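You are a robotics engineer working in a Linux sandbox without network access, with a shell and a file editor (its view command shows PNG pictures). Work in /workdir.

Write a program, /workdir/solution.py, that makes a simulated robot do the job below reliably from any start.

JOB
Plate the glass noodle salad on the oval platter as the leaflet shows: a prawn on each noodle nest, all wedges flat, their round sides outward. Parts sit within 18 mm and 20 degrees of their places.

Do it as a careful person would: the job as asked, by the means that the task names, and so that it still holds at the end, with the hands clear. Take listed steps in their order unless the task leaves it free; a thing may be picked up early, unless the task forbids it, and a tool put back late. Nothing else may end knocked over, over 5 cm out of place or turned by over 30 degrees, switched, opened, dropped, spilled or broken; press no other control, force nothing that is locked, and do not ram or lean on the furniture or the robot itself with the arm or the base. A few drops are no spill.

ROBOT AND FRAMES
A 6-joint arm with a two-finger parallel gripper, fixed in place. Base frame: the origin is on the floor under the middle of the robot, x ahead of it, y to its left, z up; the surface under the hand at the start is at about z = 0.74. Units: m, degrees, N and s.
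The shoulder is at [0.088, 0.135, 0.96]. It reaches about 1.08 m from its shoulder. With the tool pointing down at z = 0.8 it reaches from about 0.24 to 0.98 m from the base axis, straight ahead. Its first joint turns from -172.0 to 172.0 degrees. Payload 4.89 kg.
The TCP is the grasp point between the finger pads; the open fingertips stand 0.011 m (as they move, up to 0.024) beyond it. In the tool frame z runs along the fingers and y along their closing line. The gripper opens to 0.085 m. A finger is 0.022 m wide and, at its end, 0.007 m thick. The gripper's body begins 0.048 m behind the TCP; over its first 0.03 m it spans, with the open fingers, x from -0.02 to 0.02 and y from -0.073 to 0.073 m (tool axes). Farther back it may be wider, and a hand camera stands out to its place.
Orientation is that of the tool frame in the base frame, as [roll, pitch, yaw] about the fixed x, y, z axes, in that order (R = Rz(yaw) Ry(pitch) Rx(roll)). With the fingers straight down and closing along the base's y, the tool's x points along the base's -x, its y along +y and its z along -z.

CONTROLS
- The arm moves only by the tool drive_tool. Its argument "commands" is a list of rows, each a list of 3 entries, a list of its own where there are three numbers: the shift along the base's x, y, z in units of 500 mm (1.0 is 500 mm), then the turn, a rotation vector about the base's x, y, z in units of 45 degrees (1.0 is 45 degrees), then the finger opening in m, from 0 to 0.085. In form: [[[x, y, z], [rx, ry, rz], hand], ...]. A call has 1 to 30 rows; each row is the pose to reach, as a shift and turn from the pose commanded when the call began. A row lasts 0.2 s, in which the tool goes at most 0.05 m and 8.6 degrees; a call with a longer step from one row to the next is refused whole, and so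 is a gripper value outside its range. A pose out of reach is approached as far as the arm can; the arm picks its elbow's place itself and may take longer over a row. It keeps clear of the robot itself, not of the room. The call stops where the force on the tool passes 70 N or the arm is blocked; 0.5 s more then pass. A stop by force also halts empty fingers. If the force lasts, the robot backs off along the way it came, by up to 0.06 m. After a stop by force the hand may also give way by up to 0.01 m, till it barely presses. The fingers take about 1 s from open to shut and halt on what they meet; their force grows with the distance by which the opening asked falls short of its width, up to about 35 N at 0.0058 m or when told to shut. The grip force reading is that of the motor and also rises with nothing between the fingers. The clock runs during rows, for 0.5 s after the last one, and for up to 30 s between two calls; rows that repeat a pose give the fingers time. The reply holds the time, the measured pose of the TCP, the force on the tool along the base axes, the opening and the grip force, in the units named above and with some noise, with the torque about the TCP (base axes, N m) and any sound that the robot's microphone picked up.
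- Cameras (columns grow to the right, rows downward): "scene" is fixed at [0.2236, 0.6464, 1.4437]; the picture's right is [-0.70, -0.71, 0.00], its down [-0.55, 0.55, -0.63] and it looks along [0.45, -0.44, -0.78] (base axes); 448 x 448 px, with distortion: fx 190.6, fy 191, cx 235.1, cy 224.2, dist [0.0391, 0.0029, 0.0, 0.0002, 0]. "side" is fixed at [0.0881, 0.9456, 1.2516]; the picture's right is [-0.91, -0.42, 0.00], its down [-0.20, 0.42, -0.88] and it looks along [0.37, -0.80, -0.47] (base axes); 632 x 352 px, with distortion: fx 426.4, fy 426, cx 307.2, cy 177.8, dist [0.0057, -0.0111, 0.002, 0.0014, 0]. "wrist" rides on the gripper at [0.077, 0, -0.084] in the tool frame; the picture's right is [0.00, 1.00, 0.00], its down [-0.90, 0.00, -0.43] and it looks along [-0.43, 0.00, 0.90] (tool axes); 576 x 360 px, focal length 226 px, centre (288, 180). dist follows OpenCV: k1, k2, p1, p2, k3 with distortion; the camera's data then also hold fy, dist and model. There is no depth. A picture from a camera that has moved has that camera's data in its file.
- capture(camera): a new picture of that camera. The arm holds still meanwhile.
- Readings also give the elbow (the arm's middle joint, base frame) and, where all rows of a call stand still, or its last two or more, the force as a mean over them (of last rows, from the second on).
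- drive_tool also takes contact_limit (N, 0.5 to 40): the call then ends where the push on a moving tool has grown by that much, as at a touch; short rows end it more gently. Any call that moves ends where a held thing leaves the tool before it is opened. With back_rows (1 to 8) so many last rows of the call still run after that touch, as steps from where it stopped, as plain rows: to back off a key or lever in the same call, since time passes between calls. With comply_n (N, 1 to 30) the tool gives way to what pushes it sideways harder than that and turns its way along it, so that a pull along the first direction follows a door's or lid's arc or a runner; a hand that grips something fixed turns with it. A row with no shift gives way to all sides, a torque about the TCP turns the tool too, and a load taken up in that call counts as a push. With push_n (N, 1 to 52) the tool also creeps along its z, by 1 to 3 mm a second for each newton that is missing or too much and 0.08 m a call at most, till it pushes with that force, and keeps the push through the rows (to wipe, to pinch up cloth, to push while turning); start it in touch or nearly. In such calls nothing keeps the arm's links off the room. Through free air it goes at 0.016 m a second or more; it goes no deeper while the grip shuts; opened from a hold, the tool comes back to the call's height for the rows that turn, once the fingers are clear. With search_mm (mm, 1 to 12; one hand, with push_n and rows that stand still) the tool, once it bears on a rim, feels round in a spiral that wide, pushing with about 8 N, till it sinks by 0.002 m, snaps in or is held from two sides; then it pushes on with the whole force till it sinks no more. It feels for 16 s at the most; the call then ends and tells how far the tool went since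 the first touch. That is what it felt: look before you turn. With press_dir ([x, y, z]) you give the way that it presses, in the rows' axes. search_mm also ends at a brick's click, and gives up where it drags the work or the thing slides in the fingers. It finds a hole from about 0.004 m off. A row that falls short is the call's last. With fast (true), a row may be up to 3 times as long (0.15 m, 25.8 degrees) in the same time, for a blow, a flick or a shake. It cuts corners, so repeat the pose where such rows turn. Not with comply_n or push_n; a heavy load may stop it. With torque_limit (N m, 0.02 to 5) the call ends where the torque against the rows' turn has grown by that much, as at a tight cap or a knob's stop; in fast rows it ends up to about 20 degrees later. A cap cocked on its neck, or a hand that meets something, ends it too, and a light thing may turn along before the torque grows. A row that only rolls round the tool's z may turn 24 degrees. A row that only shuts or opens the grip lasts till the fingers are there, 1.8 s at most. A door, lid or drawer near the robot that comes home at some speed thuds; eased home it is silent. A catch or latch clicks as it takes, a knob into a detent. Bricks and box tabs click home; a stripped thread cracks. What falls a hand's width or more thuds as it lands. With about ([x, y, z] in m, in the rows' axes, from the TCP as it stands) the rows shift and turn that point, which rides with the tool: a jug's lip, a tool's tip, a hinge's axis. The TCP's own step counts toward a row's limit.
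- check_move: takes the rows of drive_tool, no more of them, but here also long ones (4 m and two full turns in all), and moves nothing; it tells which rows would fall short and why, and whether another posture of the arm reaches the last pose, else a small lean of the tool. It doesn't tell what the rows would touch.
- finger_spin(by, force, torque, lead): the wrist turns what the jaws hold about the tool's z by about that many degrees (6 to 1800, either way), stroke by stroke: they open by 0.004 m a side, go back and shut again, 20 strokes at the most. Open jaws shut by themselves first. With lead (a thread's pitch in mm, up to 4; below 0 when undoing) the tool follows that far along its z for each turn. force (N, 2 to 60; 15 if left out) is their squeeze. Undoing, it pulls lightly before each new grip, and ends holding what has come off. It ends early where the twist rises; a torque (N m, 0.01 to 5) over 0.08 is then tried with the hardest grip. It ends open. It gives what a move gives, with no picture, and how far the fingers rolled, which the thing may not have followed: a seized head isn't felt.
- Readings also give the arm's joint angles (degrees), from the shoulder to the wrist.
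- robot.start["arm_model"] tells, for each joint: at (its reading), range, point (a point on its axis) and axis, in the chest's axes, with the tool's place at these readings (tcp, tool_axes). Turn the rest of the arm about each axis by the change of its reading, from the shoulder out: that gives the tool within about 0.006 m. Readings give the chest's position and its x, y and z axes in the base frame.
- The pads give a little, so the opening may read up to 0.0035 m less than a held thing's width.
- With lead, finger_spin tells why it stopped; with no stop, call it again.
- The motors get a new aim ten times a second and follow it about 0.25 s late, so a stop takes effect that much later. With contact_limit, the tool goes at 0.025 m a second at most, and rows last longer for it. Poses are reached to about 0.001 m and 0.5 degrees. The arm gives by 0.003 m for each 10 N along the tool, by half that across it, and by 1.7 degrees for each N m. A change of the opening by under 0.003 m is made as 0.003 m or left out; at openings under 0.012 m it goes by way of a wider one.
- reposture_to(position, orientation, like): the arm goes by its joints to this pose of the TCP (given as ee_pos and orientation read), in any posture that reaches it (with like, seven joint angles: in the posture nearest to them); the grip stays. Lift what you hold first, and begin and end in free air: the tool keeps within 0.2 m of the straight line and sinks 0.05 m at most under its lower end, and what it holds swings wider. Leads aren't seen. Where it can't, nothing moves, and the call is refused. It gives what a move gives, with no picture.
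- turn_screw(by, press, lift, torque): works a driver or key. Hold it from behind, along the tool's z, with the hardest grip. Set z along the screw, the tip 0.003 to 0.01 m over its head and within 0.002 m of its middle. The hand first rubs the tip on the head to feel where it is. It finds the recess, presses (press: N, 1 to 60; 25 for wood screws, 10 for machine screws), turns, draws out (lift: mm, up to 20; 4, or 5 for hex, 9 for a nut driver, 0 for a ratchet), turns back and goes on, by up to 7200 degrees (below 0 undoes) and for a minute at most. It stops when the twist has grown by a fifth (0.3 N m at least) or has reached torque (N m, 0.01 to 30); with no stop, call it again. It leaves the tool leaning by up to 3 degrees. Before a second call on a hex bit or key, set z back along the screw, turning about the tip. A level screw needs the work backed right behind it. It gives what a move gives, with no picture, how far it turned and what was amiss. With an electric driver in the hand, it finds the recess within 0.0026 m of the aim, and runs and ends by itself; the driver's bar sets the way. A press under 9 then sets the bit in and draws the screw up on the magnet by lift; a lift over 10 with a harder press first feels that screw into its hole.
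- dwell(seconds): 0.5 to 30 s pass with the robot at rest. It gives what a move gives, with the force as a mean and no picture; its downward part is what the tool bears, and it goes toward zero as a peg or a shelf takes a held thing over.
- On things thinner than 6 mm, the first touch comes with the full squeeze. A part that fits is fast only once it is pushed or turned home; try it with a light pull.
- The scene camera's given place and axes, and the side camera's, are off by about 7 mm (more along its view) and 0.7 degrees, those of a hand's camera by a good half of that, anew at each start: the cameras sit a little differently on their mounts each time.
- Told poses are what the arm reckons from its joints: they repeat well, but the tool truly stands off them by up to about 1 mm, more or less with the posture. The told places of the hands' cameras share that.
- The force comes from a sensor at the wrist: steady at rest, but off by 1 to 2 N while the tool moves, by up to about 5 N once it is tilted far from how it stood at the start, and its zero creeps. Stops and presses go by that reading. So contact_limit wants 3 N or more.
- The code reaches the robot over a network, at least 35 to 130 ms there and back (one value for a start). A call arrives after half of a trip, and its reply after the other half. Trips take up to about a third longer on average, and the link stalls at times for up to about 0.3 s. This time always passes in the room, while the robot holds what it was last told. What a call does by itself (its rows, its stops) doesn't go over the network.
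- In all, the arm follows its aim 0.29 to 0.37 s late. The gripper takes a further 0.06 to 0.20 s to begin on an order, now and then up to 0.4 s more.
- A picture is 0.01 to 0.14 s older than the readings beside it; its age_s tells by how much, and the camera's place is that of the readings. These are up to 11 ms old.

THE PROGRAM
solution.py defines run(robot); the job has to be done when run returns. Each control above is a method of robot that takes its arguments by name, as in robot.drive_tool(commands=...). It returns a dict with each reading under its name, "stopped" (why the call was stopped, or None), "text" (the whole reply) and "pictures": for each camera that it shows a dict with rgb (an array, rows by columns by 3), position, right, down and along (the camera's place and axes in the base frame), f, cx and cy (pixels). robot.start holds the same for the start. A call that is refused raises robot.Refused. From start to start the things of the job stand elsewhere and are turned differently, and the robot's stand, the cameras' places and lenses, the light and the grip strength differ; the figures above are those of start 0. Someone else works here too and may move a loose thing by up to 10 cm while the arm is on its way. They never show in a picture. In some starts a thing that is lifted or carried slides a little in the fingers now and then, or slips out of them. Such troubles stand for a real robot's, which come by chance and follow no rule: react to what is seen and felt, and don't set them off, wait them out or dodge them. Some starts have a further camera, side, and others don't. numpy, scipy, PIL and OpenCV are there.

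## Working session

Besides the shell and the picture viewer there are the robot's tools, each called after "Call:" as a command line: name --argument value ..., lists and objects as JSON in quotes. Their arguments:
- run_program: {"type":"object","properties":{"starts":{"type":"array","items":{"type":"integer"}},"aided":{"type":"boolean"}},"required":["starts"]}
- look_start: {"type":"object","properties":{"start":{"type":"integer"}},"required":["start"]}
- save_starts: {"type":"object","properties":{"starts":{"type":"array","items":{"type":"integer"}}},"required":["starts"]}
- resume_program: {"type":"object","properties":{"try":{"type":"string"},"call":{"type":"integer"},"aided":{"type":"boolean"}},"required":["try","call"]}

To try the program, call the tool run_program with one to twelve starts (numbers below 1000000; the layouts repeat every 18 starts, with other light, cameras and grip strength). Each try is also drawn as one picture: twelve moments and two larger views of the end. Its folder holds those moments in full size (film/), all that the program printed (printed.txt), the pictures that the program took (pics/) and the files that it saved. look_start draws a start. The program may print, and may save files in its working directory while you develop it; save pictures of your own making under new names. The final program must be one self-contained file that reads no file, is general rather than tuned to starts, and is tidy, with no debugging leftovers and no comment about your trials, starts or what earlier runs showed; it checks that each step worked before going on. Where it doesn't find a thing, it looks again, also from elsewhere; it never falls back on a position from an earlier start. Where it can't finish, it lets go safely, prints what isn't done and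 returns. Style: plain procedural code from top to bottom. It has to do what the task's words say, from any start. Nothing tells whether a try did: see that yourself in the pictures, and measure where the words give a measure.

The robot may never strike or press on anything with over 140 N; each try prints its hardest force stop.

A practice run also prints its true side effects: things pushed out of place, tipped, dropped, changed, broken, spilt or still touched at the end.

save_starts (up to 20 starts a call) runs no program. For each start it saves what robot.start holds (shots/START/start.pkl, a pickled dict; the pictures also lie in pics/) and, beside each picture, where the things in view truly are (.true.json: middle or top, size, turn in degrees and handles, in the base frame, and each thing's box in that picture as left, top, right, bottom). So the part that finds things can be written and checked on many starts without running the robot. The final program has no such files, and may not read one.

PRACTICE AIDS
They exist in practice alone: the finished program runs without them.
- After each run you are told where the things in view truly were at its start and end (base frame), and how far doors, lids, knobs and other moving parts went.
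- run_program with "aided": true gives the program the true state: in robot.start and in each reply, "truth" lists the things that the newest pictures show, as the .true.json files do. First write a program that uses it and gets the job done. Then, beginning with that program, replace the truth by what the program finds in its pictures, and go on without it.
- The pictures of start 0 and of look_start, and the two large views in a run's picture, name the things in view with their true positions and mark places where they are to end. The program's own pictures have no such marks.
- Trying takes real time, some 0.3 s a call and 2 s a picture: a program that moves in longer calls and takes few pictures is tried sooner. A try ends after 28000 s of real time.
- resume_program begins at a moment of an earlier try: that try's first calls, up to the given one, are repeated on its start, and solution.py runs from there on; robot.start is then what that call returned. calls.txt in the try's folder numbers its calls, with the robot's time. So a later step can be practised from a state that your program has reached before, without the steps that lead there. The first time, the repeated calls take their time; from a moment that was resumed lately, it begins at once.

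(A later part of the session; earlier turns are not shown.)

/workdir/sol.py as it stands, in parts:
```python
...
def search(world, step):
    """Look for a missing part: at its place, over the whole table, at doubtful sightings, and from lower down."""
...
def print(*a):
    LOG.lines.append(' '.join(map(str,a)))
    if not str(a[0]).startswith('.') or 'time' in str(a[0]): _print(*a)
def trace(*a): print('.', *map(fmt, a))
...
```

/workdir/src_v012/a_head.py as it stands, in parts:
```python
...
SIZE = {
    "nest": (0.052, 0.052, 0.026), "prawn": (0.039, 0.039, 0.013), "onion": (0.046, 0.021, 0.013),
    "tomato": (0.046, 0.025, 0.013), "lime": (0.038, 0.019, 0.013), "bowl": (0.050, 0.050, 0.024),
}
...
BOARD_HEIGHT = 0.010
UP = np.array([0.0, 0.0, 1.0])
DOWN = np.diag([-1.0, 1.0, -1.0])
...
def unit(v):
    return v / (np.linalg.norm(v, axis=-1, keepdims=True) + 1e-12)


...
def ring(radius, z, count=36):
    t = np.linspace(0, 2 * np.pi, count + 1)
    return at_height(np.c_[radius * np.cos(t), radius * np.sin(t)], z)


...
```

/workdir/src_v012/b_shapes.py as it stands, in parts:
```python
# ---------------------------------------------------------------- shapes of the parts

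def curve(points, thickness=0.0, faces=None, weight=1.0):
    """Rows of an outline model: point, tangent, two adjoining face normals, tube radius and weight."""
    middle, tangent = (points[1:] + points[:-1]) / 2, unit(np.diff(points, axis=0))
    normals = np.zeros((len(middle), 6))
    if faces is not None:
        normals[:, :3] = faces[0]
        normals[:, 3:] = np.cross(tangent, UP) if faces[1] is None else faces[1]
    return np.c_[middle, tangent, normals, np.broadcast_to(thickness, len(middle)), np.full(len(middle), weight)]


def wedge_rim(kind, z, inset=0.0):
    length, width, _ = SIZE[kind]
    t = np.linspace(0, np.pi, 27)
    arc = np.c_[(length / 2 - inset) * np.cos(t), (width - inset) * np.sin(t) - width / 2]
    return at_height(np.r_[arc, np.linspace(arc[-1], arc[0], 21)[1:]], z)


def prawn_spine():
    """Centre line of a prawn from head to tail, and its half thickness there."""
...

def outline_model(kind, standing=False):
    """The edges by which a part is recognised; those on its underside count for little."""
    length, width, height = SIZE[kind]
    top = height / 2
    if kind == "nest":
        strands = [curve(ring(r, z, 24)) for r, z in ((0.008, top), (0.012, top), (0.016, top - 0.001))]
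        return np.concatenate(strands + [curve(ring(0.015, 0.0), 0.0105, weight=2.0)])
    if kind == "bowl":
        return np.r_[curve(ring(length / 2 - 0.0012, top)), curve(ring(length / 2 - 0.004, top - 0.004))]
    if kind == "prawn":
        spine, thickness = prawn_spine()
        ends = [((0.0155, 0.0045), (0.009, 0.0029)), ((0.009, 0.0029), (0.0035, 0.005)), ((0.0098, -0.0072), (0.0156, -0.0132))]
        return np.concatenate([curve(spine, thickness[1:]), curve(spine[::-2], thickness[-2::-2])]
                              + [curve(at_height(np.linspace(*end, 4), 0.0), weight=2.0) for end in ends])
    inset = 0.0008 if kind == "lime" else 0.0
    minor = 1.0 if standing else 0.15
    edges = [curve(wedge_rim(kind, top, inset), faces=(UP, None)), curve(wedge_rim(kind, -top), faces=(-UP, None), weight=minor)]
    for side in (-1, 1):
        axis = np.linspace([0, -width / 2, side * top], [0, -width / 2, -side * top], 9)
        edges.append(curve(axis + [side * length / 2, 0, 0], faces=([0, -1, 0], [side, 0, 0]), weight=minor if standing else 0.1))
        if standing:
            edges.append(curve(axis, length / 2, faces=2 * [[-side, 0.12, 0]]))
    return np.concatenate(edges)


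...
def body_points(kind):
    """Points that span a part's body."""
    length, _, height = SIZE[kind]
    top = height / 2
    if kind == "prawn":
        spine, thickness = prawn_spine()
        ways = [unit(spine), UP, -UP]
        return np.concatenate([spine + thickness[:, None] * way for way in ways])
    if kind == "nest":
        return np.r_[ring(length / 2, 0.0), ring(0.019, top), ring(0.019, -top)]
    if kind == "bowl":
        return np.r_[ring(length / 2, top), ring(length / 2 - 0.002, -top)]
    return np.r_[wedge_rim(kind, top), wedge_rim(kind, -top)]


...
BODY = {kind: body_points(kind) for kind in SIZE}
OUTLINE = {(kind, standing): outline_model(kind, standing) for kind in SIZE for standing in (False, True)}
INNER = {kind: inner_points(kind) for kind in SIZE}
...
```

View /workdir/pics/a.png

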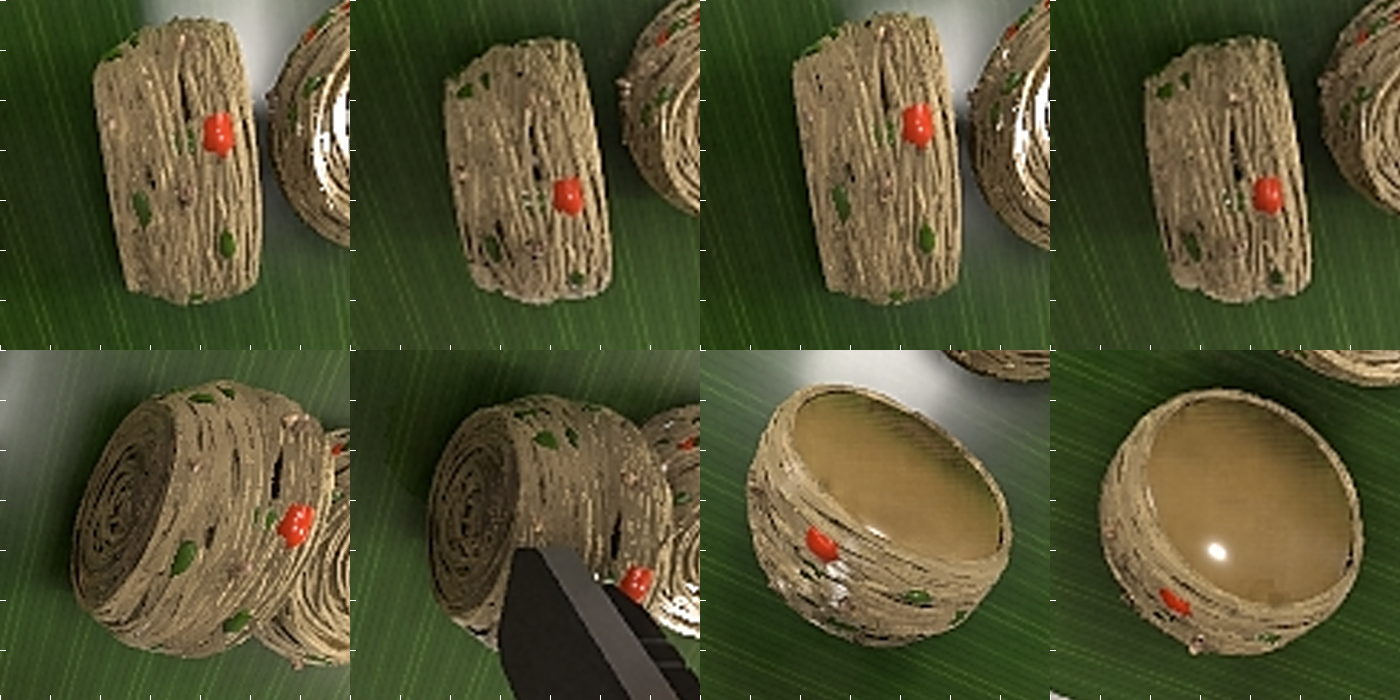

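```bash
cd /workdir && cat > t34.py <<'E'
import glob,re,sys,numpy as np
G={}
for d in sorted(sum((glob.glob(f'runs/{a}*') for a in sys.argv[1:]),[])):
    H=[]; seq=[]
    for l in open(d+'/trace.txt'):
        if l.startswith('. plan'): H=[]; seq=[]; kind=l.split()[2]
        if l.startswith('. grip'): seq.append(float(re.search(r'\[(.*)\]',l)[1]))
        m=re.match(r'. held (\w+) (\S+) f(\S+) (true \[(.*)\] y(\S+) t(\d+))?',l)
        if m:
            if not H: G.setdefault(kind,[]).append((seq[-1],len(seq)))
            H.append((np.array(eval(m[5])) if m[5] else None,m[6],m[3],m[2]))
            if m[2]!='None': print(d[5:],'byeye',l.strip())
            if len(H)==2 and H[0][0] is not None and H[1][0] is not None:
                dp=H[1][0]-H[0][0]; dy=(int(H[1][1])-int(H[0][1])+180)%360-180
                if np.linalg.norm(dp)>2.5 or abs(dy)>5 and kind!='nest' or np.linalg.norm(H[1][0])>3.5: print(d[5:],kind,H[0][0],H[1][0],H[0][1],H[1][1],H[0][2],H[1][2])
for k,v in G.items():
    v=np.array(v); print(k,len(v),'force',np.percentile(v[:,0],[0,10,50,90,100]),'steps',np.percentile(v[:,1],[0,10,50,90,100]))
E
python t34.py 011 014
```

```text
Traceback (most recent call last):
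  File "/workdir/t34.py", line 7, in <module>
    if l.startswith('. grip'): seq.append(float(re.search(r'\[(.*)\]',l)[1]))
                                          ~~~~~^^^^^^^^^^^^^^^^^^^^^^^^^^^^^
ValueError: could not convert string to float: '0.3, 0.3, 0.5'
```

```bash
cd /workdir && sed -i "s/seq.append(float(re.search(r'\\\\\[(.\*)\\\\\]',l)\[1\]))/seq.append(float(np.median(eval(l[l.index('['):]))))/" t34.py && python t34.py 011 014
```

```text
014_start22 byeye . held nest 0.33 f0.1 []
014_start22 nest [-2.4 -0.8 -2.4] [-2.3 -1.6 -2.8] 163 147 0.9 1.5
014_start23 lime [-2.4 -0.9 -0.1] [-1.1  1.7 -0.3] 0 0 1.5 1.9
014_start25 byeye . held tomato -0.12 f0.0 []
014_start28 byeye . held onion 0.53 f0.0 []
014_start33 nest [-1.9 -1.4 -5.2] [-2.1 -0.6 -3.9] 178 179 0.8 0.4
014_start33 byeye . held prawn 0.36 f0.0 []
014_start34 byeye . held nest 0.33 f0.1 []
nest 35 force [0.7 0.9 1.2 1.7 2.7] steps [1. 1. 2. 3. 4.]
prawn 35 force [0.4  0.5  0.8  1.26 1.5 ] steps [2.  4.  5.  7.6 8. ]
onion 45 force [0.8  0.94 1.4  1.76 2.1 ] steps [1. 1. 2. 3. 3.]
tomato 45 force [0.8  0.84 1.1  1.46 1.8 ] steps [1.  2.  3.  3.6 4. ]
lime 22 force [0.8  0.91 1.2  1.7  2.  ] steps [1. 1. 2. 3. 3.]
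bowl 11 force [15.9 16.4 18.6 20.5 28.7] steps [1. 1. 1. 5. 7.]
```

```bash
cd /workdir && rm -rf src_v014 && cp -r src src_v014 && python - <<'E'
def edit(p, *pairs):
    s=open(p).read()
    for a,b in pairs:
        if isinstance(a,tuple):
            i=s.index(a[0]); j=s.index(a[1],i) if a[1] else len(s); s=s[:i]+b+s[j:]
        else:
            assert s.count(a)==1,(p,a,s.count(a)); s=s.replace(a,b)
    open(p,'w').write(s)
open('ed.py','w').write('''def edit(p, *pairs):
    s=open(p).read()
    for a,b in pairs:
        if isinstance(a,tuple):
            i=s.index(a[0]); j=s.index(a[1],i) if a[1] else len(s); s=s[:i]+b+s[j:]
        else:
            assert s.count(a)==1,(p,a,s.count(a)); s=s.replace(a,b)
    open(p,'w').write(s)
''')
edit('src/b_shapes.py',
(('def curve','def wedge_rim'),'''def curve(points, thickness=0.0, faces=(0.0, 0.0), weight=1.0):
    """Rows of an outline model: point, tangent, two adjoining face normals (None: outward), tube radius and weight."""
    middle, tangent = (points[1:] + points[:-1]) / 2, unit(np.diff(points, axis=0))
    normals = [np.broadcast_to(np.cross(tangent, UP) if face is None else face, middle.shape) for face in faces]
    return np.c_[middle, tangent, *normals, np.broadcast_to(thickness, len(middle)), np.full(len(middle), weight)]


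'''),
('''def outline_model(kind, standing=False):
    """The edges by which a part is recognised; those on its underside count for little."""''','''def outline_model(kind, tumbled):
    """The edges by which a part is recognised; while it lies flat, those on its underside count for little."""'''),
(('    if kind == "nest":\n        strands','    if kind == "prawn":\n        spine, thickness = prawn_spine()\n        ends'),'''    if kind == "nest" and tumbled:
        radii, levels = np.array(NEST_PROFILE).T
        axis = np.linspace(-top * UP, top * UP, 9)
        side = np.interp((axis[1:, 2] + axis[:-1, 2]) / 2, levels, radii)
        return np.concatenate([curve(ring(radii[0], -top), faces=(-UP, None)), curve(ring(radii[-1], top), faces=(UP, None)),
                               curve(ring(0.022, -top), faces=(-UP, -UP)), curve(ring(0.012, top), faces=(UP, UP)),
                               curve(ring(length / 2, 0.0), faces=(None, None), weight=0.5),
                               curve(axis, side), curve(axis[::-1], side[::-1])])
    if kind == "nest":
        strands = [curve(ring(r, z, 24)) for r, z in ((0.008, top), (0.012, top), (0.016, top - 0.001))]
        return np.concatenate(strands + [curve(ring(0.015, 0.0), 0.0105, weight=2.0)])
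    if kind == "bowl":
        rim = [curve(ring(radius, top - 0.0007)) for radius in (0.0221, 0.0255)]
        return np.concatenate(rim + [curve(ring(0.0233, 0.003), weight=0.5)])
'''),
('minor = 1.0 if standing else 0.15','minor = 1.0 if tumbled else 0.15'),
('weight=minor if standing else 0.1))\n        if standing:','weight=minor if tumbled else 0.1))\n        if tumbled:'),
('return np.r_[ring(length / 2, 0.0), ring(0.019, top), ring(0.019, -top)]','return np.concatenate([ring(radius, z) for radius, z in NEST_PROFILE])'),
('OUTLINE = {(kind, standing): outline_model(kind, standing) for kind in SIZE for standing in (False, True)}','OUTLINE = {(kind, tumbled): outline_model(kind, tumbled) for kind in SIZE for tumbled in (False, True)}'),
('shapes of the parts\n\n','shapes of the parts\n\nNEST_PROFILE = [(0.024, -0.013), (0.026, -0.002), (0.0245, 0.005), (0.0205, 0.013)]  # radius and height\n\n\n'),
)
open('src/b_shapes.py','a').write('''def outline_of(kind, R):
    return OUTLINE[kind, R[2, 2] < LEVEL]


''')
edit('src/a_head.py',('UP = np.array','LEVEL = np.cos(np.radians(45))  # a part whose own z rises less than this has tumbled\nUP = np.array'))
E
tail -12 src/b_shapes.py; python -c "import sys;print(sys.version)"; cat t12.py t14.py t17.py
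```

```text
BODY = {kind: body_points(kind) for kind in SIZE}
OUTLINE = {(kind, tumbled): outline_model(kind, tumbled) for kind in SIZE for tumbled in (False, True)}
INNER = {kind: inner_points(kind) for kind in SIZE}
SOLE = {kind: sole_points(kind) for kind in SIZE}


def outline_of(kind, R):
    return OUTLINE[kind, R[2, 2] < LEVEL]


3.13.15 (main, Aug  5 2026, 12:25:43) [GCC 15.3.0]
from t11 import *
ims=[]; G={}
for s in map(int,sys.argv[1:]):
    D,w,C=world_of(s); t0=time.time()
    P=sheet(w.table,np.arange(w.near-.02,w.far,.002),np.arange(w.right,w.left,.002))
    F=find_parts(w,w.views,w.table.p,.7); T=D['truth'][1:]; used=set(); out=[]
    for t in T:
        k=kind_of(t); c=np.array(t['centre']); m=[i for i,f in enumerate(F) if f.kind==k and apart(f.p,c)<.015]
        if not m:
            if any(in_sight(w,v,c) for v in w.views): out.append(f'MISS {k} {c}'); ims.append(crop(min([v for v in w.views if in_sight(w,v,c)],key=lambda v:np.linalg.norm(v.at-c)),c,None,.09,130))
            continue
        f=F[m[0]]; used.add(m[0]); e=(f.p-c)*1e3; dy=wrap(heading(f.R[:,0])-t['yaw'])*(k not in ROUND); G.setdefault(k,[]).append(f.sure)
        if abs(e).max()>7 or abs(dy)>20 or (abs(tilt_of(f.R)-t['tilt'])>12 and k!='nest') or f.sure<.95: out.append(f'{k} e{e.round()} dy{dy:.0f} t{t["tilt"]}/{tilt_of(f.R):.0f} s{f.sure:.2f}')
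    for i,f in enumerate(F):
        if i not in used and f.sure>.85:
            out.append(f'+{f.kind}:{f.sure:.2f}'+(f't{tilt_of(f.R):.0f}' if tilt_of(f.R)>1 else ''))
            if f.kind not in('lime','bowl') and f.sure>.9: ims.append(crop(min([v for v in w.views if seen(v,f.p)] or w.views,key=lambda v:np.linalg.norm(v.at-f.p)),f.p,(OUTLINE[f.kind,tilt_of(f.R)>45],f),.09,130))
    print(s,round(time.time()-t0),' | '.join(out),flush=True)
for k,g in G.items(): print(k,np.percentile(g,[0,5,25,50]).round(2))
if ims: cv2.imwrite(f'pics/a{sys.argv[1]}.png',mont(ims[:36],12))
from t11 import *
import os
def prep(s):
    f=f'data/plan{s}.pkl'
    if os.path.exists(f): return pickle.load(open(f,'rb'))
    D,w,C=world_of(s); w.state={k:v for k,v in D['start'].items() if k!='pictures'}; w.shoulder=np.array([.06,0,.96]); w.failed=[]; w.gap=OPEN
    if w.platter.R[:,1]@w.table.R[:,0]<0: w.platter.R=turn(UP,180)@w.platter.R
    F=find_parts(w,w.views,w.table.p,.7)
    for t in D['truth'][1:]:
        k=kind_of(t); q=make_pose(t['centre'],turn(UP,t['yaw']))
        if t['tilt']>3: q=min((settled(w,k,q,m) for m in (0,-.003,.003)),key=lambda q:abs(tilt_of(q.R)-t['tilt']))
        w.parts.append(make_pose(q.p,q.R,kind=k,stance=np.eye(3),tilt=t['tilt'],sure=2))
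    for k in('lime','bowl'):
        f=[f for f in F if f.kind==k and not any(clashes(f,o) for o in w.parts)]
        if f: f[0].tilt=round(tilt_of(f[0].R)); w.parts.append(f[0])
    w.views=None; pickle.dump(w,open(f,'wb') if isinstance(f,str) else open(f'data/plan{s}.pkl','wb')); return w
if __name__=='__main__':
  for s in map(int,sys.argv[1:]):
    w=prep(s); out=[] if len(w.parts)==17 else [f'only {len(w.parts)}'];t0=time.time()
    for step in RECIPE:
        c=sorted([p for p in w.parts if p.kind==step[0] and not on_platter(w,p)],key=lambda p:apart(p.p,place_of(w,step).p))
        if not c: continue
        p=c[0]; tag=''
        if is_standing(p): out.append(f'push {plan_push(w,p) is not None}')
        pl=plan_move(w,p,final_goals(w,p,step))
        if pl is None: pl=choose_plan(w,p,step); tag='STAGE'
        if pl is None: out.append(f'NONE {p.kind} {p.p.round(3)} t{p.tilt}')
        else:
            pts=np.r_[hand_points(pl.grasp.width),load_of(pl)]
            r=route(w,aloft(w,pl.pick,pts),aloft(w,tool_at(pl.goal,pl.grasp),pts),pts,[q for q in w.parts if q is not p])
            vp=next(viewpoints(w,p.p,.065,pl.pick.R),None)
            if pl.cost>5.5 or tag or r is None or len(r)>2 or vp is None: out.append(f'{tag}{p.kind}{p.p[:2].round(3)} t{p.tilt} c{pl.cost:.1f} w{pl.grasp.width:.3f} lean{tilt_of(pl.pick.R):.0f} snug{int(pl.snug)} r{r and len(r)} {"NOVIEW" if vp is None else ""}')
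        q=place_of(w,step); p.p,p.R,p.stance=q.p,q.R,np.eye(3)
    print(s,round(time.time()-t0),' | '.join(out),flush=True)
# refit all looks of a run against truth
from rl import *
import sys
from multiprocessing import Pool
def one(a):
    n,i=a
    w,L=RUN[n]; t0=time.time(); V,F=refind(w,L[i]); dt=time.time()-t0
    point,_,T,_=L[i]; out=[]
    for t in T or []:
        P=np.array(t['centre']); k=kind_of(t)
        if k=='other' or apart(P,point)>.072 or not all(in_sight(w,v,P) for v in V): continue
        m=[f for f in F if f.kind==k and apart(f.p,P)<.015]
        cov=k=='nest' and any('prawn' in u['name'] and apart(np.array(u['centre']),P)<.02 for u in T)
        if cov: k='nestcov'
        if k=='prawn' and P[2]>.77: k='prawnup'
        if not m: out.append((k,n,i,apart(P,point),None)); continue
        f=m[0]; out.append((k,n,i,apart(P,point),[*((f.p-P)*1e3),wrap(heading(f.R[:,0])-t['yaw'])*(f.kind not in ROUND),tilt_of(f.R)-t['tilt']+180*(f.R[2,2]<-.5),f.sure]))
    for f in F:
        if f.sure>.85 and apart(f.p,point)<.072 and f.kind not in('bowl','lime') and not any(kind_of(t)==f.kind and apart(np.array(t['centre']),f.p)<.015 for t in T or []): out.append(('false',n,i,apart(f.p,point),[f.kind,f.p.round(3),round(f.sure,2)]))
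    return out,dt
RUN={n:load_run(n) for n in sys.argv[1:] for n in [int(n) if n.isdigit() else n]}
with Pool(2) as p: R=p.map(one,[(n,i) for n in RUN for i in range(len(RUN[n][1]))])
print('time/look',np.mean([r[1] for r in R]))
E={}
for o in sum((r[0] for r in R),[]):
    k,n,i,d,e=o
    if k=='false': print(o); continue
    if e is None:
        if k!='nestcov': print('miss',k,n,i,round(d,3))
        continue
    E.setdefault(k,[]).append(e)
    if k!='nestcov' and (np.abs(e[:3]).max()>3.5 or abs(e[3])>7 or abs(e[4])>7 or e[5]<1): print(k,n,i,round(d,3),np.round(e,1))
for k,e in E.items(): e=np.array(e); print(k,len(e),'med',np.median(e,0).round(1),'sd',e.std(0).round(1),'sure pct',np.percentile(e[:,5],[0,10,50]).round(2))
```

```bash
cd /workdir && diff -rq src src_v014; cat ed.py | head -3; sed -n 1,75p src/b_shapes.py; grep -n "stance\|OUTLINE\|is_standing" src/*.py | cut -c1-170
```

```text
Files src/a_head.py and src_v014/a_head.py differ
Files src/b_shapes.py and src_v014/b_shapes.py differ
def edit(p, *pairs):
    s=open(p).read()
    for a,b in pairs:
# ---------------------------------------------------------------- shapes of the parts

NEST_PROFILE = [(0.024, -0.013), (0.026, -0.002), (0.0245, 0.005), (0.0205, 0.013)]  # radius and height


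def curve(points, thickness=0.0, faces=(0.0, 0.0), weight=1.0):
    """Rows of an outline model: point, tangent, two adjoining face normals (None: outward), tube radius and weight."""
    middle, tangent = (points[1:] + points[:-1]) / 2, unit(np.diff(points, axis=0))
    normals = [np.broadcast_to(np.cross(tangent, UP) if face is None else face, middle.shape) for face in faces]
    return np.c_[middle, tangent, *normals, np.broadcast_to(thickness, len(middle)), np.full(len(middle), weight)]


def wedge_rim(kind, z, inset=0.0):
    length, width, _ = SIZE[kind]
    t = np.linspace(0, np.pi, 27)
    arc = np.c_[(length / 2 - inset) * np.cos(t), (width - inset) * np.sin(t) - width / 2]
    return at_height(np.r_[arc, np.linspace(arc[-1], arc[0], 21)[1:]], z)


def prawn_spine():
    """Centre line of a prawn from head to tail, and its half thickness there."""
    knots = np.array([(9.5, 8.5, 6.6), (-0.8, 13.6, 6.9), (-10.8, 9.5, 6.4), (-14.8, -0.8, 5.8),
                      (-10.5, -10.8, 4.6), (0.0, -15.7, 3.6), (7.0, -14.2, 3.2), (12.7, -10.2, 3.9)]) / 1000
    along = np.r_[0, np.cumsum(np.linalg.norm(np.diff(knots[:, :2], axis=0), axis=1))]
    smooth = CubicSpline(along, knots)(np.linspace(0, along[-1], 31))
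    return at_height(smooth, 0.0), smooth[:, 2]


def outline_model(kind, tumbled):
    """The edges by which a part is recognised; while it lies flat, those on its underside count for little."""
    length, width, height = SIZE[kind]
    top = height / 2
    if kind == "nest" and tumbled:
        radii, levels = np.array(NEST_PROFILE).T
        axis = np.linspace(-top * UP, top * UP, 9)
        side = np.interp((axis[1:, 2] + axis[:-1, 2]) / 2, levels, radii)
        return np.concatenate([curve(ring(radii[0], -top), faces=(-UP, None)), curve(ring(radii[-1], top), faces=(UP, None)),
                               curve(ring(0.022, -top), faces=(-UP, -UP)), curve(ring(0.012, top), faces=(UP, UP)),
                               curve(ring(length / 2, 0.0), faces=(None, None), weight=0.5),
                               curve(axis, side), curve(axis[::-1], side[::-1])])
    if kind == "nest":
        strands = [curve(ring(r, z, 24)) for r, z in ((0.008, top), (0.012, top), (0.016, top - 0.001))]
        return np.concatenate(strands + [curve(ring(0.015, 0.0), 0.0105, weight=2.0)])
    if kind == "bowl":
        rim = [curve(ring(radius, top - 0.0007)) for radius in (0.0221, 0.0255)]
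        return np.concatenate(rim + [curve(ring(0.0233, 0.003), weight=0.5)])
    if kind == "prawn":
        spine, thickness = prawn_spine()
        ends = [((0.0155, 0.0045), (0.009, 0.0029)), ((0.009, 0.0029), (0.0035, 0.005)), ((0.0098, -0.0072), (0.0156, -0.0132))]
        return np.concatenate([curve(spine, thickness[1:]), curve(spine[::-2], thickness[-2::-2])]
                              + [curve(at_height(np.linspace(*end, 4), 0.0), weight=2.0) for end in ends])
    inset = 0.0008 if kind == "lime" else 0.0
    minor = 1.0 if tumbled else 0.15
    edges = [curve(wedge_rim(kind, top, inset), faces=(UP, None)), curve(wedge_rim(kind, -top), faces=(-UP, None), weight=minor)]
    for side in (-1, 1):
        axis = np.linspace([0, -width / 2, side * top], [0, -width / 2, -side * top], 9)
        edges.append(curve(axis + [side * length / 2, 0, 0], faces=([0, -1, 0], [side, 0, 0]), weight=minor if tumbled else 0.1))
        if tumbled:
            edges.append(curve(axis, length / 2, faces=2 * [[-side, 0.12, 0]]))
    return np.concatenate(edges)


def inner_points(kind):
    """Points at which a part shows its own colour."""
    top = SIZE[kind][2] / 2
    if kind == "prawn":
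        return prawn_spine()[0][:-4]
    if kind in ROUND:
        return np.r_[ring(0.007, top - 0.004, 12), ring(0.014, top - 0.004, 20)]
    return np.r_[wedge_rim(kind, top)[::2] * [0.7, 0.7, 0.8], wedge_rim(kind, top)[::4] * [0.35, 0.35, 0.8]]


def body_points(kind):
    """Points that span a part's body."""
    length, _, height = SIZE[kind]
src/b_shapes.py:95:OUTLINE = {(kind, tumbled): outline_model(kind, tumbled) for kind in SIZE for tumbled in (False, True)}
src/b_shapes.py:101:    return OUTLINE[kind, R[2, 2] < LEVEL]
src/c_views.py:114:    """A feature of the views at points in space, mostly from the nearest view, and the distance of that view."""
src/c_views.py:118:        distance = np.where(sample(view.free, pixels) > 0.99, np.linalg.norm(points - view.at, axis=-1), np.inf)
src/c_views.py:119:        weight = (0.4 / distance)[..., None] ** power
src/c_views.py:121:        weights, nearest = weights + weight, np.minimum(nearest, distance)
src/d_room.py:91:    colour, distance = mosaic(world.views, points, colour_at)
src/d_room.py:92:    wood = morph((woodiness(colour) > 0.5) & (distance < 0.85), cv2.MORPH_OPEN, 7) > 0
src/d_room.py:95:    border = (wood & ~ndimage.binary_erosion(wood) & ndimage.binary_erosion(distance < 0.85, iterations=3))
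src/d_room.py:159:    colour, distance = mosaic(world.views, points, colour_at)
src/d_room.py:164:    grey = (colour[..., 1:].sum(-1) < 0.2) & (colour[..., 0] > -1.4) & (distance < 0.85) & off_platter
src/e_parts.py:40:    cue, distance = mosaic(views, points, lambda view, pixels: likeness(kind, view, pixels), 2)
src/e_parts.py:42:    peaks = (cue == cv2.dilate(cue, np.ones((11, 11)))) & (cue > 0.14) & (distance < 0.7)
src/e_parts.py:49:def rough_poses(views, kind, xy, heights, stance):
src/e_parts.py:50:    """For each height, the best of all turns and of the places round xy, for a part in the given stance."""
src/e_parts.py:51:    R = turn(UP, np.arange(0, 1 if kind in ROUND else 360, 10.0)) @ stance
src/e_parts.py:57:        pixels, normals = outline_in(view, OUTLINE[kind, tilt_of(stance) > 45][::2], np.tile(middle, (len(R), 1)), R)
src/e_parts.py:90:def fit_part(world, views, kind, xy, levels, stance):
src/e_parts.py:92:    standing = tilt_of(stance) > 45
src/e_parts.py:94:    heights = np.array(levels + [np.mean(levels)] * uneven) - (BODY[kind] @ stance.T)[:, 2].min()
src/e_parts.py:95:    rough = sorted(rough_poses(views, kind, xy, heights, stance), key=lambda pose: -pose.score)
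src/e_parts.py:98:    model, spin, stereo = OUTLINE[kind, standing], 0 if kind in ROUND else 4, len(views) > 1
src/e_parts.py:101:        lean = 1.5 * (tilt_of(start.R @ stance.T) > 2 and kind != "nest")
src/e_parts.py:110:        if propped and free.score > best.score + 0.1 and tilt_of(free.R @ stance.T) < 45:
src/e_parts.py:135:    model = OUTLINE[kind, tilt_of(pose.R) > 45]
src/e_parts.py:157:    for stance, handicap in STANCES.get(kind, STANCES["other"]) if near else ():
src/e_parts.py:158:        pose = fit_part(world, near, kind, point, levels, stance)
src/e_parts.py:161:            part = make_pose(pose.p, pose.R, kind=kind, stance=stance, sure=sure)
src/g_survey.py:106:    for _, R, distance in sorted(options, key=lambda option: option[0]):
src/g_survey.py:107:        pair = [make_pose(point - R @ offset, R) for offset in ([0.04 + 0.3 * distance, 0, distance + 0.01], [0, 0, distance])]
src/h_grasp.py:16:    return make_pose(part.p, part.R @ part.stance.T), BODY[part.kind] @ part.stance.T
src/h_grasp.py:19:def is_standing(part):
src/h_grasp.py:20:    return tilt_of(part.stance) > 45
src/h_grasp.py:33:    if is_standing(part):
src/h_grasp.py:40:    if not is_standing(part):
src/h_grasp.py:42:    if tipping and part.stance[2, 1] > 0:
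src/h_grasp.py:160:    if step is None or is_standing(part):
src/i_main.py:45:    seen = refine(views, OUTLINE[kind, is_standing(plan.part)], make_pose(frame.p, frame.R @ plan.part.stance), spread)
src/i_main.py:134:    goals = staging_goals(world, part, (TIPPED, -TIPPED)) if is_standing(part) else final_goals(world, part, step)
src/i_main.py:152:    world.parts.append(make_pose(goal.p, goal.R @ part.stance, kind=part.kind, stance=part.stance, sure=0.0))
src/z_trace.py:6:    if isinstance(a, (np.ndarray, list)) and len(a) and not isinstance(a[0], str): return str(np.round(np.asarray(a, float), 4).tolist())
src/z_trace.py:7:    return str(round(float(a), 4)) if isinstance(a, (float, np.floating)) else str(a)
```

```bash
cd /workdir && ls && wc -l src/*.py && cat build.sh && cat src/a_head.py src/b_shapes.py
```

```text
build.sh
data
dev.py
ed.py
exp
lib0.py
o1.txt
o2.txt
off.py
pics
rl.py
runs
shots
sol.py
solution.py
src
src_v008
src_v010
src_v012
src_v014
start0
t1.py
t10.py
t11.py
t12.py
t13.py
t14.py
t15.py
t16.py
t17.py
t18.py
t19.py
t2.py
t20.py
t21.py
t22.py
t23.py
t24.py
t25.py
t26.py
t27.py
t28.py
t29.py
t3.py
t30.py
t31.py
t32.py
t33.py
t34.py
t4.py
t5.py
t6.py
t7.py
t8.py
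t9.py
tools_mont.py
  120 src/a_head.py
  103 src/b_shapes.py
  138 src/c_views.py
  212 src/d_room.py
  199 src/e_parts.py
  163 src/f_arm.py
  168 src/g_survey.py
  192 src/h_grasp.py
  294 src/i_main.py
   45 src/z_trace.py
 1634 total
#!/bin/sh
cd /workdir; cat src/*.py > sol.py; cp sol.py solution.py
"""Plate the glass noodle salad on the oval platter as the leaflet shows it.

The hand camera is calibrated on the platter's leaf, the table is mapped, and then each part is looked at from
near by, gripped gently, set on its place and checked there. Lengths are in metres, angles in degrees.
"""
from types import SimpleNamespace

import cv2
import numpy as np
from scipy import ndimage
from scipy.interpolate import CubicSpline
from scipy.optimize import least_squares, linprog
from scipy.spatial.transform import Rotation

# The leaflet's steps in their order: kind, place on the platter (x to the right, y to the far side) and turn.
# A wedge's own y points to its round side, a prawn's own x to the gap between its head and its tail.
RECIPE = [
    ("nest", -0.058, 0.0, 0), ("nest", 0.0, 0.0, 0), ("nest", 0.058, 0.0, 0),
    ("prawn", 0.058, 0.0, 80), ("prawn", 0.0, 0.0, 40), ("prawn", -0.058, 0.0, 0),
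    ("onion", -0.078, 0.056, 0), ("onion", -0.026, 0.060, 0), ("onion", 0.026, 0.060, 0), ("onion", 0.078, 0.056, 0),
    ("tomato", -0.078, -0.056, 180), ("tomato", -0.026, -0.060, 180),
    ("tomato", 0.026, -0.060, 180), ("tomato", 0.078, -0.056, 180),
    ("lime", 0.118, 0.022, -90), ("lime", 0.118, -0.022, -90),
    ("bowl", -0.115, 0.0, 0),
]
SIZE = {
    "nest": (0.052, 0.052, 0.026), "prawn": (0.039, 0.039, 0.013), "onion": (0.046, 0.021, 0.013),
    "tomato": (0.046, 0.025, 0.013), "lime": (0.038, 0.019, 0.013), "bowl": (0.050, 0.050, 0.024),
}
WEDGES = ("onion", "tomato", "lime")
ROUND = ("nest", "bowl")
LEAF = (0.142, 0.0885)
RIM = 1.22  # the platter's outer edge, in sizes of the leaf
LEAF_HEIGHT = 0.006
RIM_HEIGHT = 0.022
LEAFLET = (0.42, 0.30)
LEAFLET_LEAN = 30
BOARD_HEIGHT = 0.010
LEVEL = np.cos(np.radians(45))  # a part whose own z rises less than this has tumbled
UP = np.array([0.0, 0.0, 1.0])
DOWN = np.diag([-1.0, 1.0, -1.0])


# ---------------------------------------------------------------- geometry

def turn(axis, angle):
    return Rotation.from_rotvec(np.multiply.outer(angle, unit(np.asarray(axis, float))), degrees=True).as_matrix()


def unit(v):
    return v / (np.linalg.norm(v, axis=-1, keepdims=True) + 1e-12)


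def heading(v):
    return np.degrees(np.arctan2(v[1], v[0]))


def wrap(angle):
    return (angle + 180) % 360 - 180


def at_height(xy, z):
    xy = np.asarray(xy, float)[..., :2]
    return np.concatenate([xy, np.broadcast_to(z, xy.shape[:-1])[..., None]], -1)


def grid(*axes):
    return np.stack(np.meshgrid(*axes, indexing="ij"), -1).reshape(-1, len(axes))


def ring(radius, z, count=36):
    t = np.linspace(0, 2 * np.pi, count + 1)
    return at_height(np.c_[radius * np.cos(t), radius * np.sin(t)], z)


def oval_size(points):
    """For points in the platter's frame, the size of the rounded oblong through them: 1 on the leaf's edge."""
    return (np.abs(points[..., :2] / LEAF) ** 2.97).sum(-1) ** (1 / 2.97)


def oval(size, count=120):
    rays = ring(1.0, 0.0, count)[:-1]
    return rays * size / oval_size(rays)[:, None]


def posed(pose, points):
    """Points given in the frame of a pose (p, R), in the base frame."""
    return np.asarray(points) @ pose.R.T + pose.p


def local(pose, points):
    return (points - pose.p) @ pose.R


def apart(a, b):
    return float(np.linalg.norm(a[:2] - b[:2]))


def tilt_of(R):
    """How far a frame's z is from the vertical, up or down."""
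    return float(np.degrees(np.arccos(min(abs(R[2, 2]), 1.0))))


def angle_between(a, b):
    return float(np.degrees(Rotation.from_matrix(a @ b.T).magnitude()))


def shifted(pose, shift):
    return make_pose(pose.p + shift, pose.R)


def carried_along(pose, old, new):
    """Where a pose ends up if it rides on a frame that goes from old to new."""
    return make_pose(posed(new, local(old, pose.p)), new.R @ old.R.T @ pose.R)


def make_pose(p, R, **more):
    return SimpleNamespace(p=np.asarray(p, float), R=np.asarray(R, float), **more)


# ---------------------------------------------------------------- shapes of the parts

NEST_PROFILE = [(0.024, -0.013), (0.026, -0.002), (0.0245, 0.005), (0.0205, 0.013)]  # radius and height


def curve(points, thickness=0.0, faces=(0.0, 0.0), weight=1.0):
    """Rows of an outline model: point, tangent, two adjoining face normals (None: outward), tube radius and weight."""
    middle, tangent = (points[1:] + points[:-1]) / 2, unit(np.diff(points, axis=0))
    normals = [np.broadcast_to(np.cross(tangent, UP) if face is None else face, middle.shape) for face in faces]
    return np.c_[middle, tangent, *normals, np.broadcast_to(thickness, len(middle)), np.full(len(middle), weight)]


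def wedge_rim(kind, z, inset=0.0):
    length, width, _ = SIZE[kind]
    t = np.linspace(0, np.pi, 27)
    arc = np.c_[(length / 2 - inset) * np.cos(t), (width - inset) * np.sin(t) - width / 2]
    return at_height(np.r_[arc, np.linspace(arc[-1], arc[0], 21)[1:]], z)


def prawn_spine():
    """Centre line of a prawn from head to tail, and its half thickness there."""
    knots = np.array([(9.5, 8.5, 6.6), (-0.8, 13.6, 6.9), (-10.8, 9.5, 6.4), (-14.8, -0.8, 5.8),
                      (-10.5, -10.8, 4.6), (0.0, -15.7, 3.6), (7.0, -14.2, 3.2), (12.7, -10.2, 3.9)]) / 1000
    along = np.r_[0, np.cumsum(np.linalg.norm(np.diff(knots[:, :2], axis=0), axis=1))]
    smooth = CubicSpline(along, knots)(np.linspace(0, along[-1], 31))
    return at_height(smooth, 0.0), smooth[:, 2]


def outline_model(kind, tumbled):
    """The edges by which a part is recognised; while it lies flat, those on its underside count for little."""
    length, width, height = SIZE[kind]
    top = height / 2
    if kind == "nest" and tumbled:
        radii, levels = np.array(NEST_PROFILE).T
        axis = np.linspace(-top * UP, top * UP, 9)
        side = np.interp((axis[1:, 2] + axis[:-1, 2]) / 2, levels, radii)
        return np.concatenate([curve(ring(radii[0], -top), faces=(-UP, None)), curve(ring(radii[-1], top), faces=(UP, None)),
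                               curve(ring(0.022, -top), faces=(-UP, -UP)), curve(ring(0.012, top), faces=(UP, UP)),
                               curve(ring(length / 2, 0.0), faces=(None, None), weight=0.5),
                               curve(axis, side), curve(axis[::-1], side[::-1])])
    if kind == "nest":
        strands = [curve(ring(r, z, 24)) for r, z in ((0.008, top), (0.012, top), (0.016, top - 0.001))]
        return np.concatenate(strands + [curve(ring(0.015, 0.0), 0.0105, weight=2.0)])
    if kind == "bowl":
        rim = [curve(ring(radius, top - 0.0007)) for radius in (0.0221, 0.0255)]
        return np.concatenate(rim + [curve(ring(0.0233, 0.003), weight=0.5)])
    if kind == "prawn":
        spine, thickness = prawn_spine()
        ends = [((0.0155, 0.0045), (0.009, 0.0029)), ((0.009, 0.0029), (0.0035, 0.005)), ((0.0098, -0.0072), (0.0156, -0.0132))]
        return np.concatenate([curve(spine, thickness[1:]), curve(spine[::-2], thickness[-2::-2])]
                              + [curve(at_height(np.linspace(*end, 4), 0.0), weight=2.0) for end in ends])
    inset = 0.0008 if kind == "lime" else 0.0
    minor = 1.0 if tumbled else 0.15
    edges = [curve(wedge_rim(kind, top, inset), faces=(UP, None)), curve(wedge_rim(kind, -top), faces=(-UP, None), weight=minor)]
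    for side in (-1, 1):
        axis = np.linspace([0, -width / 2, side * top], [0, -width / 2, -side * top], 9)
        edges.append(curve(axis + [side * length / 2, 0, 0], faces=([0, -1, 0], [side, 0, 0]), weight=minor if tumbled else 0.1))
        if tumbled:
            edges.append(curve(axis, length / 2, faces=2 * [[-side, 0.12, 0]]))
    return np.concatenate(edges)


def inner_points(kind):
    """Points at which a part shows its own colour."""
    top = SIZE[kind][2] / 2
    if kind == "prawn":
        return prawn_spine()[0][:-4]
    if kind in ROUND:
        return np.r_[ring(0.007, top - 0.004, 12), ring(0.014, top - 0.004, 20)]
    return np.r_[wedge_rim(kind, top)[::2] * [0.7, 0.7, 0.8], wedge_rim(kind, top)[::4] * [0.35, 0.35, 0.8]]


def body_points(kind):
    """Points that span a part's body."""
    length, _, height = SIZE[kind]
    top = height / 2
    if kind == "prawn":
        spine, thickness = prawn_spine()
        ways = [unit(spine), UP, -UP]
        return np.concatenate([spine + thickness[:, None] * way for way in ways])
    if kind == "nest":
        return np.concatenate([ring(radius, z) for radius, z in NEST_PROFILE])
    if kind == "bowl":
        return np.r_[ring(length / 2, top), ring(length / 2 - 0.002, -top)]
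    return np.r_[wedge_rim(kind, top), wedge_rim(kind, -top)]


def sole_points(kind):
    """Points on which a part rests when it lies flat, seen from above."""
    rim = prawn_spine()[0] * 1.1 if kind == "prawn" else ring(0.021, 0.0) if kind in ROUND else wedge_rim(kind, 0.0)
    return np.r_[rim, rim / 2]


BODY = {kind: body_points(kind) for kind in SIZE}
OUTLINE = {(kind, tumbled): outline_model(kind, tumbled) for kind in SIZE for tumbled in (False, True)}
INNER = {kind: inner_points(kind) for kind in SIZE}
SOLE = {kind: sole_points(kind) for kind in SIZE}


def outline_of(kind, R):
    return OUTLINE[kind, R[2, 2] < LEVEL]
```

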